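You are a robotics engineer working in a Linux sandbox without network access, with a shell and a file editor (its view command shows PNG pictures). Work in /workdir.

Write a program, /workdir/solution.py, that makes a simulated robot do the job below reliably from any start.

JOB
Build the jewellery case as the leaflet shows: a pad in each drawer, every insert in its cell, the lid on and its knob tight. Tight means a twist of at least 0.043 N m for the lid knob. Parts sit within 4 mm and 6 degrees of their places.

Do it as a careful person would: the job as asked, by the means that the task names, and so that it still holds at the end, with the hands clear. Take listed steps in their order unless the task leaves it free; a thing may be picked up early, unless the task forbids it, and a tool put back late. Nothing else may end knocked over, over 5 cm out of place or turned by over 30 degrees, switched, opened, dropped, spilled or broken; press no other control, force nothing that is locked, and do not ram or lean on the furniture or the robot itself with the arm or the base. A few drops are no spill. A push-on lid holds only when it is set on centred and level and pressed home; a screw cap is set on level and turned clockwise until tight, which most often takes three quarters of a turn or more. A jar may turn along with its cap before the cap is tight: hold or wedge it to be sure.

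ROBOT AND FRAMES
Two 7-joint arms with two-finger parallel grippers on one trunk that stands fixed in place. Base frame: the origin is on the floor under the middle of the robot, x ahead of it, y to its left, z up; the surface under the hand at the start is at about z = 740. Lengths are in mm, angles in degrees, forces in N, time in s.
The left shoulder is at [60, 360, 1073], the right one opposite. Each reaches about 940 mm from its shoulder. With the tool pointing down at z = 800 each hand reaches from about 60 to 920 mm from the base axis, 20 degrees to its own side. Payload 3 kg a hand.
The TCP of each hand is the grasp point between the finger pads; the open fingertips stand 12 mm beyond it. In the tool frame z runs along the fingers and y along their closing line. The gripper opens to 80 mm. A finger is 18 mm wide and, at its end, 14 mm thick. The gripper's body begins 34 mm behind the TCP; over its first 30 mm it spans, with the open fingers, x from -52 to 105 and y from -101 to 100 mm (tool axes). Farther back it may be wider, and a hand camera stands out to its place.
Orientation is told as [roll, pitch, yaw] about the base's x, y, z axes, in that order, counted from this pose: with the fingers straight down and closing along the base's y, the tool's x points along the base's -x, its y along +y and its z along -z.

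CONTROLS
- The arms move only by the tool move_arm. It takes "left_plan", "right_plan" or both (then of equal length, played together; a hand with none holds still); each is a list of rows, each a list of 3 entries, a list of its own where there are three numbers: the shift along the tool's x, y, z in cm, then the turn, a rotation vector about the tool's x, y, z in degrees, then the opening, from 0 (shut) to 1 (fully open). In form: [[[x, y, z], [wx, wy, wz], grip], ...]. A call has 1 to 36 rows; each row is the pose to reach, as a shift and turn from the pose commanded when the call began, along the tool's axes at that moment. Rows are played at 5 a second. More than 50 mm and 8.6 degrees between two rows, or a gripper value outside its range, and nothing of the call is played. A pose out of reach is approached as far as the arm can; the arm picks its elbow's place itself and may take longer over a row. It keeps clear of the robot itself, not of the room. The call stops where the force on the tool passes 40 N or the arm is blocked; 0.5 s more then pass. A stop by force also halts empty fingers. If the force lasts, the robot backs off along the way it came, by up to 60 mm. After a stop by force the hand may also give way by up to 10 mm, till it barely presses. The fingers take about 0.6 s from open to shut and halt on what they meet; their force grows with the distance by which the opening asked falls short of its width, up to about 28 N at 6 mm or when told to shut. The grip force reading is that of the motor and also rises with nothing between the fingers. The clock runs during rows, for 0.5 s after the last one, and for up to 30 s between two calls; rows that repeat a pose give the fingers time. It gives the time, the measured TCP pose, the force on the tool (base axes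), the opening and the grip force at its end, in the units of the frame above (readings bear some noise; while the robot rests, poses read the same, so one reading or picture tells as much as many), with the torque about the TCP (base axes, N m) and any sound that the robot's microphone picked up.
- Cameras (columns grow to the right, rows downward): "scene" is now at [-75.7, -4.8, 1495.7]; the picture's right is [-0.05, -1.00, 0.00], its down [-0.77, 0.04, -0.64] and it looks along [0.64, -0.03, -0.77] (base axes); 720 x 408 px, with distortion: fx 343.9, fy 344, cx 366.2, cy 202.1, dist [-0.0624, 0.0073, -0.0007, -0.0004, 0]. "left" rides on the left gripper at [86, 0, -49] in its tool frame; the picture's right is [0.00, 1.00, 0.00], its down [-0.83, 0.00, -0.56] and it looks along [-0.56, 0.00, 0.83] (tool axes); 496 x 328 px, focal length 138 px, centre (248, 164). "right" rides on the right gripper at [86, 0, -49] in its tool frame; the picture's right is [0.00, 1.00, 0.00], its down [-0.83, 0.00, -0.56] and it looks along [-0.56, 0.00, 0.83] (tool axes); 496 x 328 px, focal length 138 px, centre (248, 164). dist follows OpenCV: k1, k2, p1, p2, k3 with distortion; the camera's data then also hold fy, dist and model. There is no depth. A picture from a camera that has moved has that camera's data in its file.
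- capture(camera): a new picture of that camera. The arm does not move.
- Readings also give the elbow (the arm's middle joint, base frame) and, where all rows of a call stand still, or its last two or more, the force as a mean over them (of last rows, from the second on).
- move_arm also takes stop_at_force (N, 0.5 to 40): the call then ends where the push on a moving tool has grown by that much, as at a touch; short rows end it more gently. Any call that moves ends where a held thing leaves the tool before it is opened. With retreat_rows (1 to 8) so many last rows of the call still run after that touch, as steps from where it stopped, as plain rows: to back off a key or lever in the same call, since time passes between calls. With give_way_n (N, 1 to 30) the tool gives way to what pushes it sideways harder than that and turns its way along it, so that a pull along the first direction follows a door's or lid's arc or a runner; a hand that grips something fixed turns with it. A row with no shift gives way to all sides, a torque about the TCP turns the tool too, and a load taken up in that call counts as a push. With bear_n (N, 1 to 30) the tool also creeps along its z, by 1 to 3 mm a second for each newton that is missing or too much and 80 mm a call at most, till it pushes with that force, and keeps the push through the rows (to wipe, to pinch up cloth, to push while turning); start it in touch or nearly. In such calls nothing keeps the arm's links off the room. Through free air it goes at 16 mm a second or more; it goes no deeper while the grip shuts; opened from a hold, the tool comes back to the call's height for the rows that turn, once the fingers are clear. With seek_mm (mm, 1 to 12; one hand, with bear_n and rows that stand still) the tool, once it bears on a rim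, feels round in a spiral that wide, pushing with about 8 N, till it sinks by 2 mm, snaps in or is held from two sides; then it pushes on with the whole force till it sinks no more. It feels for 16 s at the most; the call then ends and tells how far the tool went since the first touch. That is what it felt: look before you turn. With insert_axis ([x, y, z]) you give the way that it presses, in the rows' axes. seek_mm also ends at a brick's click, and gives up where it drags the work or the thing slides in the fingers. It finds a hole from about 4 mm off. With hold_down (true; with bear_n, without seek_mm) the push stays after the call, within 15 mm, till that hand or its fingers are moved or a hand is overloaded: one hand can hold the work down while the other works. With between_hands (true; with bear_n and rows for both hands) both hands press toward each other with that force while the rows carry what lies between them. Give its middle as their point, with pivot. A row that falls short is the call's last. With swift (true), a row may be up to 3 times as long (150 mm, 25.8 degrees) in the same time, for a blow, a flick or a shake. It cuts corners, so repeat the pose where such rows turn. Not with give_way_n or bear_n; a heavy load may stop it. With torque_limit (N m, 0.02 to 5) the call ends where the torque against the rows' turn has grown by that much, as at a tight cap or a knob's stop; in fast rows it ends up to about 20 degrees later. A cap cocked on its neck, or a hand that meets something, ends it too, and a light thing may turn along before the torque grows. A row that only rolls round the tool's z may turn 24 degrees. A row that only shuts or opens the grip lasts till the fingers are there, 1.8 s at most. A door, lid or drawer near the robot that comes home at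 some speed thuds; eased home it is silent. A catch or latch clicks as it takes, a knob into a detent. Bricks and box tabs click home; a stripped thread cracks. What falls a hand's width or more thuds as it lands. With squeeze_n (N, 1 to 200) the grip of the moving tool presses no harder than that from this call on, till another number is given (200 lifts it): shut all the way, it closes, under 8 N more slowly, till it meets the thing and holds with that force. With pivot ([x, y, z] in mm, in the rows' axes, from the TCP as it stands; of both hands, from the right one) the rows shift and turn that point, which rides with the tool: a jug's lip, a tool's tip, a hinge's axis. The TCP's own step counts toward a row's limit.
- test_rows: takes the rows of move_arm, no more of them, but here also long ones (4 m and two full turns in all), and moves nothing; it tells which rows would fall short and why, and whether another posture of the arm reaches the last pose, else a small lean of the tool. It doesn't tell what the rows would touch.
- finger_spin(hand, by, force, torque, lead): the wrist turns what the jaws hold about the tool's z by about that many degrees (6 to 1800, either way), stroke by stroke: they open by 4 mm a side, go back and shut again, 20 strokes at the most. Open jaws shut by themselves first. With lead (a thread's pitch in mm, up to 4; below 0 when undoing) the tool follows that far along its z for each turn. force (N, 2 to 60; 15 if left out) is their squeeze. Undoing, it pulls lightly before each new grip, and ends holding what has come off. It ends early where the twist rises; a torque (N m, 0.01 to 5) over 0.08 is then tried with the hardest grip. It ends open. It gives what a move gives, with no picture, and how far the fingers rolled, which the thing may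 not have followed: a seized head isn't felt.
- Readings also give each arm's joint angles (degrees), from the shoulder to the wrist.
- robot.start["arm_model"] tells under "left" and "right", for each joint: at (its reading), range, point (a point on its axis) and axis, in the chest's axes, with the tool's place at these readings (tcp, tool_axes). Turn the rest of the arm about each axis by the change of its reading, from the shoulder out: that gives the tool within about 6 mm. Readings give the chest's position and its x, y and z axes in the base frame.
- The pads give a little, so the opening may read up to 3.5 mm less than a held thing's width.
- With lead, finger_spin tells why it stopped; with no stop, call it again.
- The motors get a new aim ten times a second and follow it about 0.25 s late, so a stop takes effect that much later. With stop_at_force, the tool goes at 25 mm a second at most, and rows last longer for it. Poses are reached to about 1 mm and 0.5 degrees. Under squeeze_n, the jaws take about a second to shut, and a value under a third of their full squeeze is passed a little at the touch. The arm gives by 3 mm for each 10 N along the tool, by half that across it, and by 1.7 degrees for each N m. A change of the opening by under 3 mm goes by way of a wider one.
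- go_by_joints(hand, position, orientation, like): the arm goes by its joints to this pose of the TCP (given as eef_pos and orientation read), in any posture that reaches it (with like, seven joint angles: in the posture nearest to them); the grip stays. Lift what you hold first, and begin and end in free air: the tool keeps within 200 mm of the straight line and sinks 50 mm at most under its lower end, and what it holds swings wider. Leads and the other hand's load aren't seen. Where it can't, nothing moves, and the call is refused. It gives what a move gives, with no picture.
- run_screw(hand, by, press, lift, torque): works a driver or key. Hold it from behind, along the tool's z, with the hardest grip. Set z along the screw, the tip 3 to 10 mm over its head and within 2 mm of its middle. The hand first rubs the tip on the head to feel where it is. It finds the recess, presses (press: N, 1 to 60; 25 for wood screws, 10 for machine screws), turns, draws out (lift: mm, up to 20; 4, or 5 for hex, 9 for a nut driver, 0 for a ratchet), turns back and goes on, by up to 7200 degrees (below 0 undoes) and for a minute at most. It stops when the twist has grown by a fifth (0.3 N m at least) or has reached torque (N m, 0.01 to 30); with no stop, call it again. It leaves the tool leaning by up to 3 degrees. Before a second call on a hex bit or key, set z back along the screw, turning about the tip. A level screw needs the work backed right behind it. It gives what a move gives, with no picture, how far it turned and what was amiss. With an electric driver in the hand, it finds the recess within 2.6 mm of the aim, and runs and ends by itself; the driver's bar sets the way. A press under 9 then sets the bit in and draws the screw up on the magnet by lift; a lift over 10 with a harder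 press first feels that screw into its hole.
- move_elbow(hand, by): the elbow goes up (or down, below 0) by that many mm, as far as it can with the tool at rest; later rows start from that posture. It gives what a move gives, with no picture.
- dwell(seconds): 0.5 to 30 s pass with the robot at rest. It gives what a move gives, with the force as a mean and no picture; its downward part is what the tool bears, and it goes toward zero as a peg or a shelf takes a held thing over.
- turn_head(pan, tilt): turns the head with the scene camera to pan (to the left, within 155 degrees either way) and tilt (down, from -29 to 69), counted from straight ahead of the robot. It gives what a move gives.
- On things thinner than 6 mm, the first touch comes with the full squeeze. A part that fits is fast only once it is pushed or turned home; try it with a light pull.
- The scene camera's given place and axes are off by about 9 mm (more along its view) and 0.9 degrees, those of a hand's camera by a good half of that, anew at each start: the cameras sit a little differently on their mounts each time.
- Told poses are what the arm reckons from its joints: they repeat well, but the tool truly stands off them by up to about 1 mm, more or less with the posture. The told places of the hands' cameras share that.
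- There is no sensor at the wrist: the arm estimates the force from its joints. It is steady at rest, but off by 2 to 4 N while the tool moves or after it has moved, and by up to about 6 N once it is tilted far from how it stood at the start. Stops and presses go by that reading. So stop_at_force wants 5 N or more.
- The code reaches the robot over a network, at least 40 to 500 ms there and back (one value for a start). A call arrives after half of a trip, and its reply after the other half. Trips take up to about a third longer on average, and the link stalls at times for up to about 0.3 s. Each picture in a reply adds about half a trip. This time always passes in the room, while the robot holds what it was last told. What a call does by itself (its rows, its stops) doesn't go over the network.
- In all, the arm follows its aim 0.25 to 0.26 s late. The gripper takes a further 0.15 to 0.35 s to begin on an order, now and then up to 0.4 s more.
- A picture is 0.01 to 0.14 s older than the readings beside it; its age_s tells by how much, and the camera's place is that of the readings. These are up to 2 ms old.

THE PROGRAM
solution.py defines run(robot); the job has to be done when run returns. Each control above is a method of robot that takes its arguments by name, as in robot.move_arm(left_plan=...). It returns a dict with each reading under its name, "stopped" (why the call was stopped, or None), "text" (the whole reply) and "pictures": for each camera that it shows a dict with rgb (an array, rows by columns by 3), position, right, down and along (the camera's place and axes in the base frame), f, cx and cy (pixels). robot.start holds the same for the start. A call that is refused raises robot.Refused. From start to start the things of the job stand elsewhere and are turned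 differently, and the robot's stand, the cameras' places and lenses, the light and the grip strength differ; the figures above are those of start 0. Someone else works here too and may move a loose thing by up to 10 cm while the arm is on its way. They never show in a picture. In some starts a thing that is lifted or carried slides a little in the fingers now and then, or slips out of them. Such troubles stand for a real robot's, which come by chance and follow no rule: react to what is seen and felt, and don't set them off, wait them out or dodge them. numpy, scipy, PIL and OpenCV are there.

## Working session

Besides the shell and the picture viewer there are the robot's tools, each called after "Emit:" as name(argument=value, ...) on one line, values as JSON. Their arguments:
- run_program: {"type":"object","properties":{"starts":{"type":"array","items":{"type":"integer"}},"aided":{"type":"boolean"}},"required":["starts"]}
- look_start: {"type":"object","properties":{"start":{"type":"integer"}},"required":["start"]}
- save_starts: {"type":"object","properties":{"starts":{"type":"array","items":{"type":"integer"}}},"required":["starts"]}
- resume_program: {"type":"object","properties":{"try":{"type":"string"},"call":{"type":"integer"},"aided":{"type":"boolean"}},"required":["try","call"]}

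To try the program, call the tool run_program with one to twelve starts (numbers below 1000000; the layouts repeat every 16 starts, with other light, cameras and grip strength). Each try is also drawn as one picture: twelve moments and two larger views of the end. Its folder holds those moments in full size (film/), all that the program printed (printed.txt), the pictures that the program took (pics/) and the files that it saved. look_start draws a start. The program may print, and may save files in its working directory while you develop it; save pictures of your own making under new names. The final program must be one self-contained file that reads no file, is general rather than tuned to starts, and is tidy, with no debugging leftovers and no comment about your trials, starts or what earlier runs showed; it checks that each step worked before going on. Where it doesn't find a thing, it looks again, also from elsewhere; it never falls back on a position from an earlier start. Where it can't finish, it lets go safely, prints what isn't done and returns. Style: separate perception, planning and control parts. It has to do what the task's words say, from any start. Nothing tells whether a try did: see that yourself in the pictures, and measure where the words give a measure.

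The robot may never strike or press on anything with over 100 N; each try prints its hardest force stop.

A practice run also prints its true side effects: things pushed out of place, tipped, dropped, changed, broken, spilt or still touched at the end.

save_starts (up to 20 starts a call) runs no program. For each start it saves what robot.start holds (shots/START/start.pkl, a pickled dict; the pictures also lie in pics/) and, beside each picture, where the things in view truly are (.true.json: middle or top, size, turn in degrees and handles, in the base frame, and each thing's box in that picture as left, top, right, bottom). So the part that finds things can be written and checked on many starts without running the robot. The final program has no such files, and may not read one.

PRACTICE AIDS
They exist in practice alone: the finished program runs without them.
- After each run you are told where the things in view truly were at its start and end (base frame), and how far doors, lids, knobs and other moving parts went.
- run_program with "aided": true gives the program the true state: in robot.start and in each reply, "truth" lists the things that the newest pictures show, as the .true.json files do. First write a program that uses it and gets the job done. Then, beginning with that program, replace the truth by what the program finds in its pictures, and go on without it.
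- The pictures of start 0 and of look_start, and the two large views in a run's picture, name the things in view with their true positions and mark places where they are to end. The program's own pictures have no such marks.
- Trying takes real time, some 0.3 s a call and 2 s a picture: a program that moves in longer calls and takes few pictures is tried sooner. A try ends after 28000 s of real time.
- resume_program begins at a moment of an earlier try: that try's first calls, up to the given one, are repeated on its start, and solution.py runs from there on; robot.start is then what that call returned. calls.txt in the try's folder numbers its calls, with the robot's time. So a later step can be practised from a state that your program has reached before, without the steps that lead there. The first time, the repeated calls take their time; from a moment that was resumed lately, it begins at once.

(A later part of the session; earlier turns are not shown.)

View /workdir/tmp/o2.png

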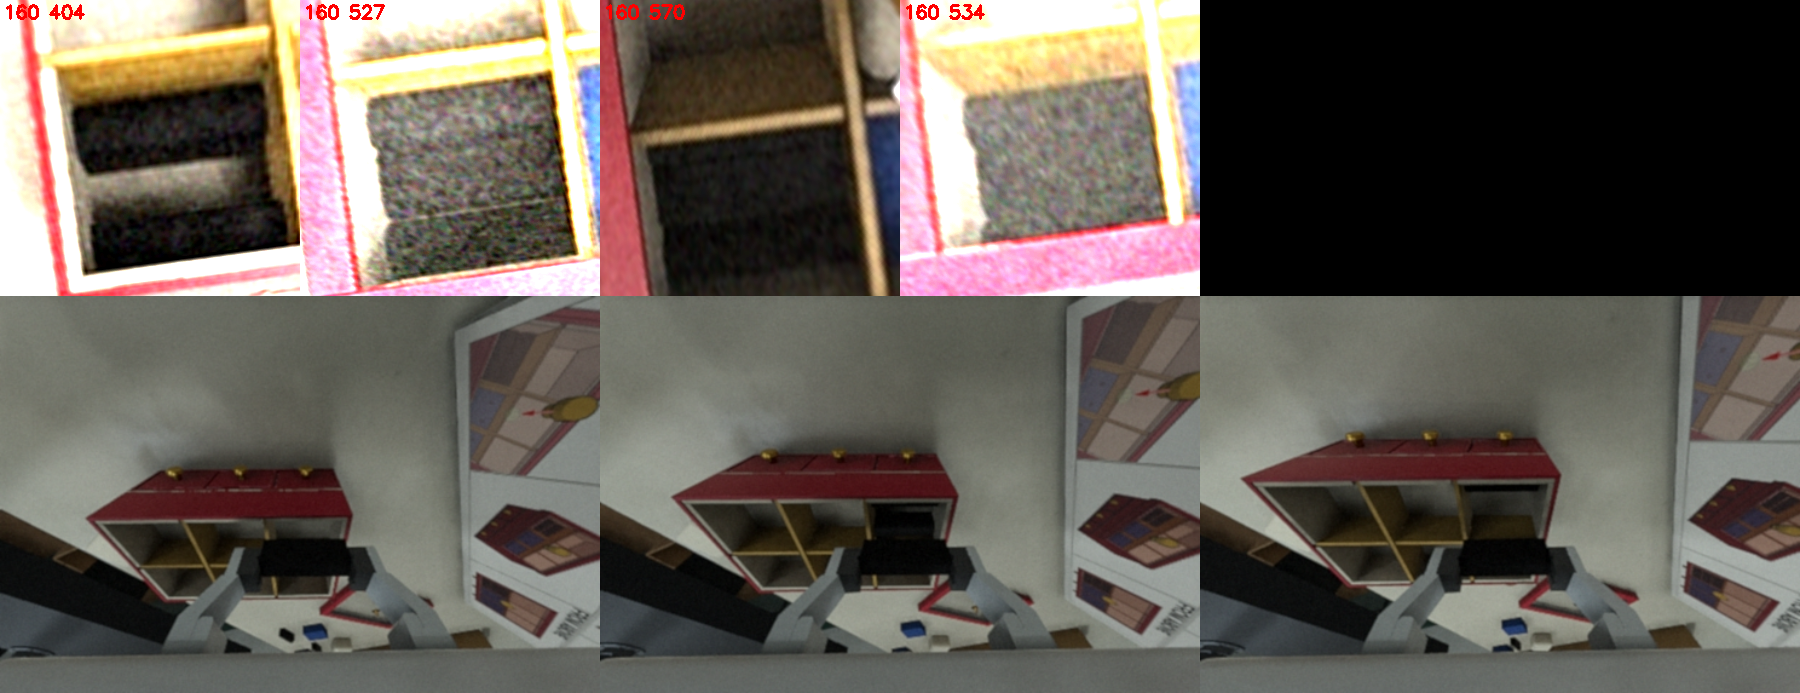

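View /workdir/tmp/o.png

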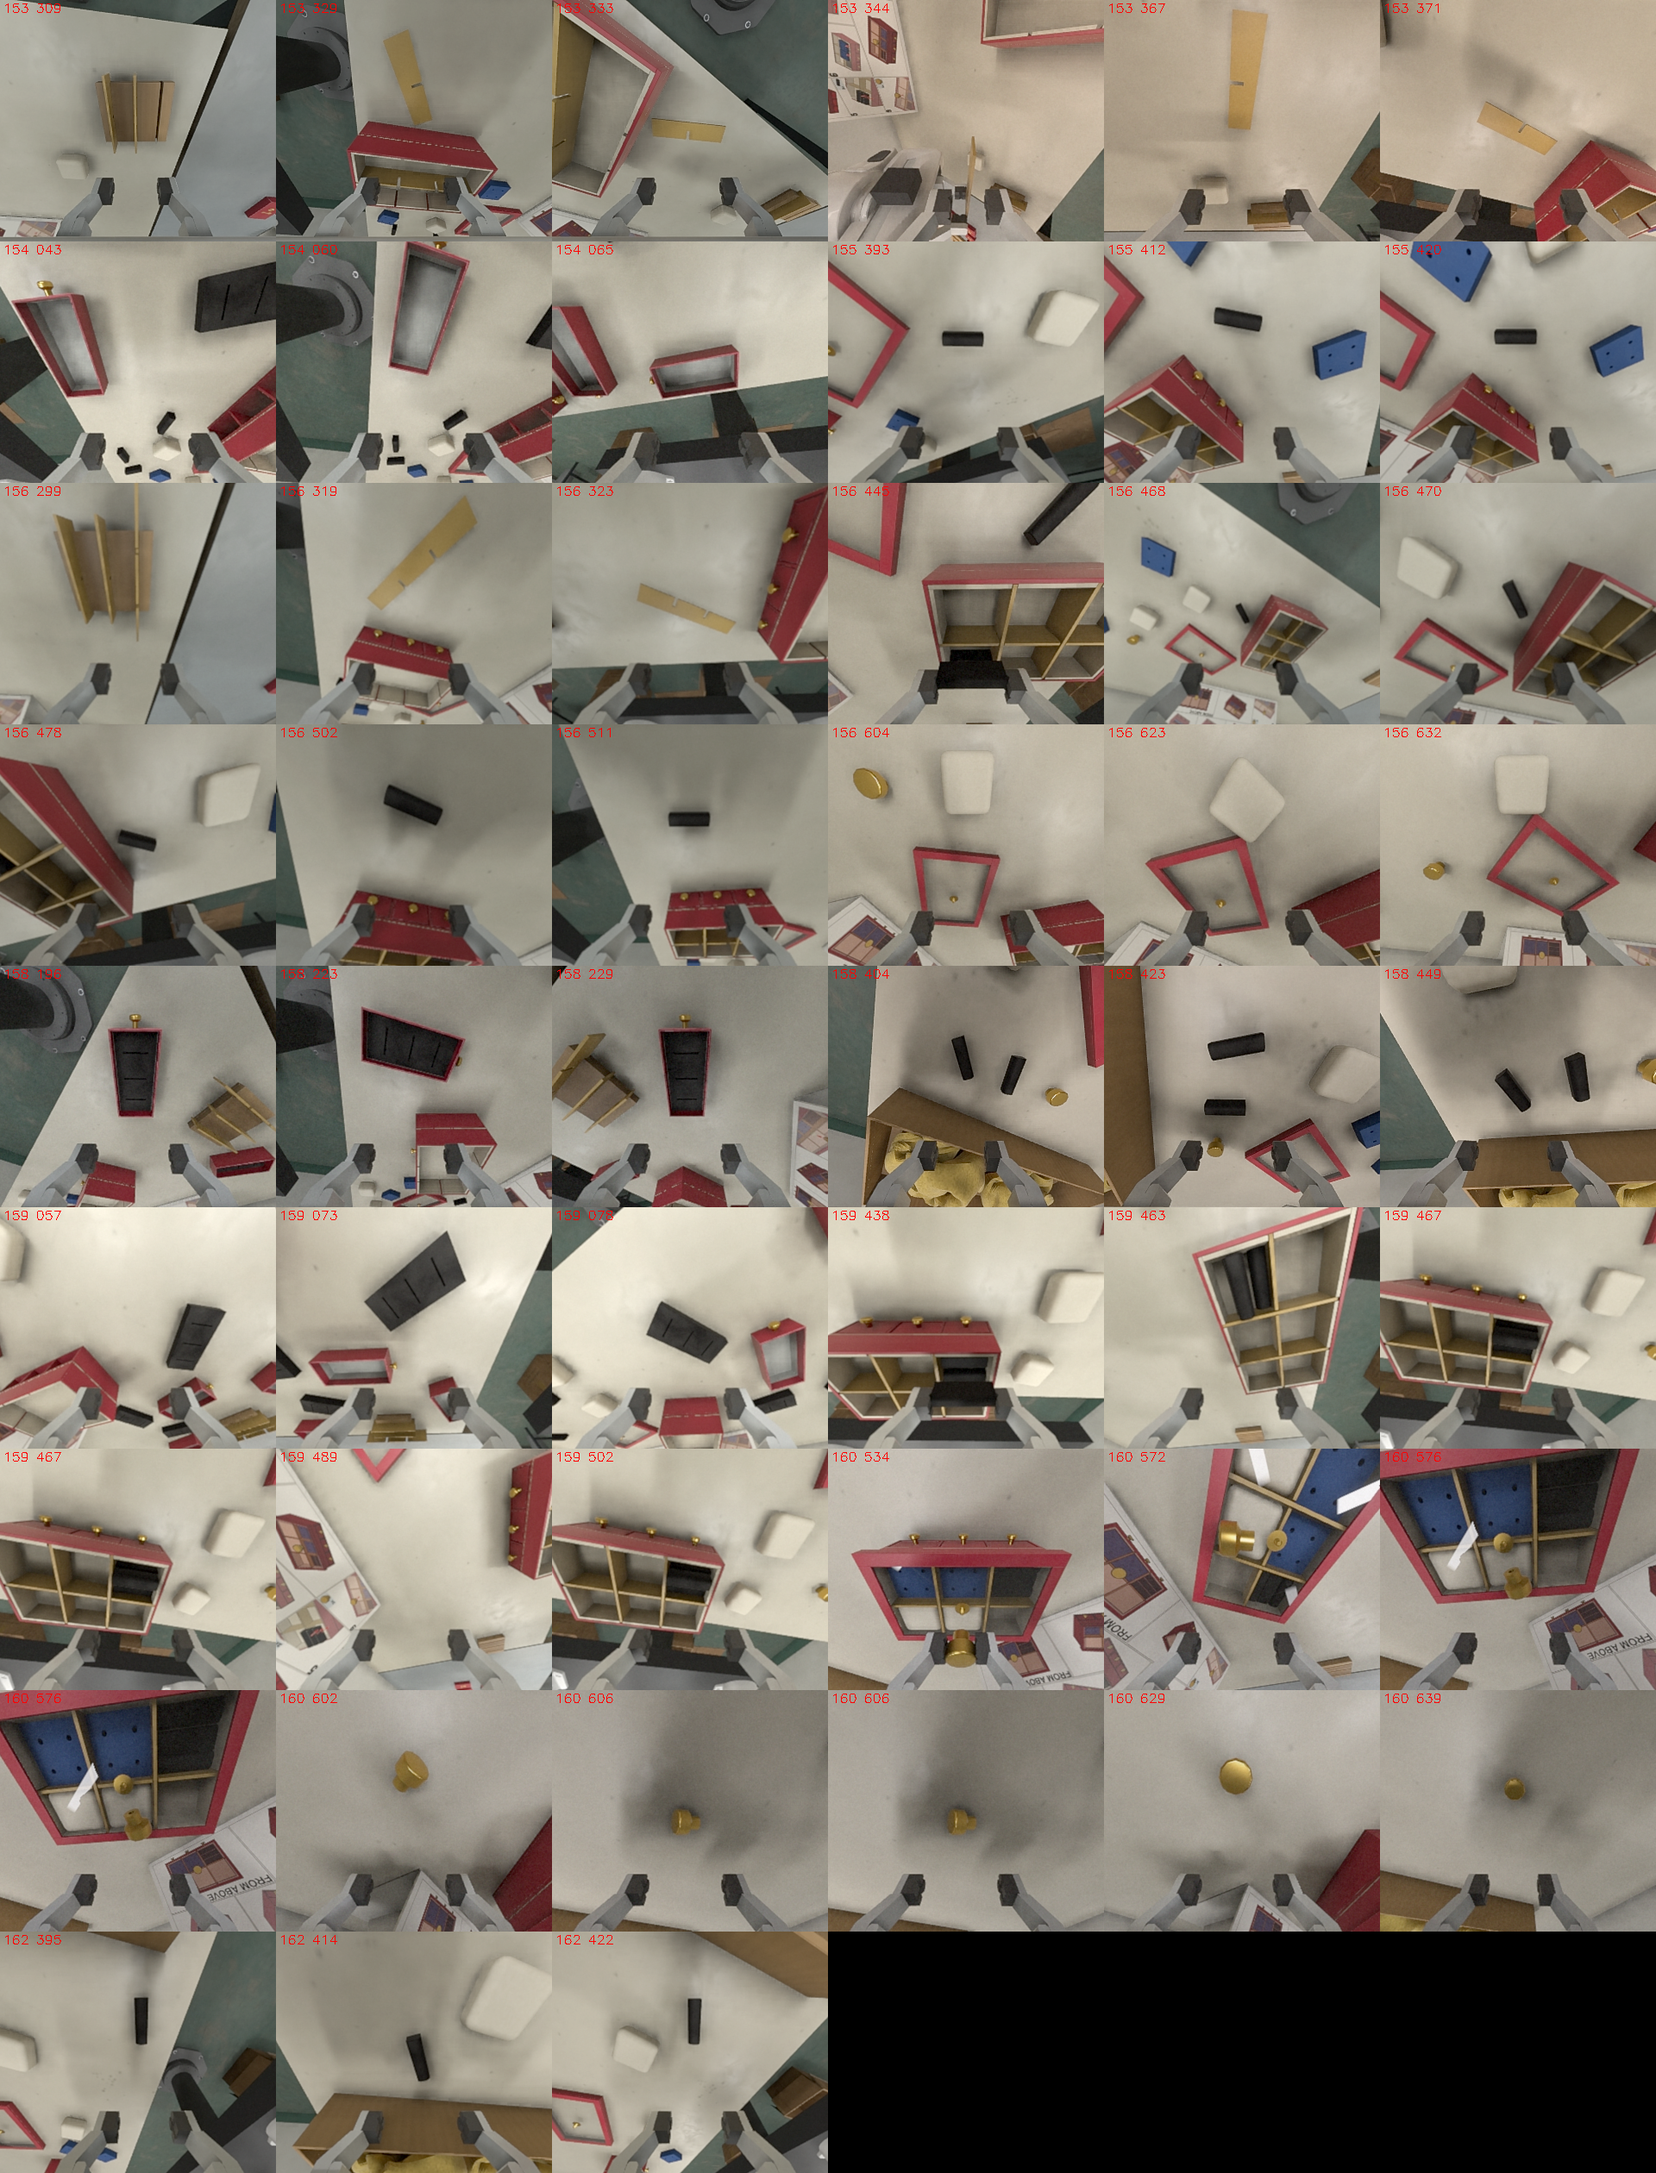

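```bash
cd /workdir; cmp solution.py runs/043_start163/solution.py && echo "identical to the tested file"; python -m py_compile solution.py && echo compiles; grep -n "^import\|^from" solution.py; grep -n -i "open(\|pickle\|truth\|debug\|trial\|/workdir\|time.sleep" solution.py; grep -n "print(" solution.py
```

```text
identical to the tested file
compiles
7:import collections
8:import contextlib
9:import itertools
11:import cv2
12:import numpy as np
13:from scipy import ndimage
14:from scipy.spatial import ConvexHull
15:from scipy.spatial.distance import cdist
16:from scipy.spatial.transform import Rotation
719:    start, trials = thing.pose, []
725:        trials.append((closeness, share, thing.pose))
726:    _, share, pose = max(trials, key=lambda trial: trial[0])
873:                trial = turns * twists, centres + step / 2 * random.normal(size=centres.shape)
874:                score = scores(rate, *trial)
876:                turns = Rotation.from_quat(np.where(better, trial[0].as_quat(), turns.as_quat()))
877:                centres, best = np.where(better, trial[1], centres), np.maximum(score, best)
1088:        shape, trials = self.shape, [self.fit(pose, True) for pose in self.usual_poses()]
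1091:        trials += [trial for pose in guesses for trial in self.fits(pose)]
1092:        for _, _, thing in sorted(trials, key=lambda trial: -trial[0])[:2]:
1094:                trials += self.fits(thing.pose @ about_middle(shape, *angles))
1095:        evidence, share, thing = max(trials, key=lambda trial: trial[0], default=(0, 0, None))
633:def footprint(thing):
640:    first, second = footprint(a), footprint(b)
2802:        print("The jewellery case is built.")
2805:        print(f"Stopped: {why}. Not done: {', '.join(undone)}.")
```

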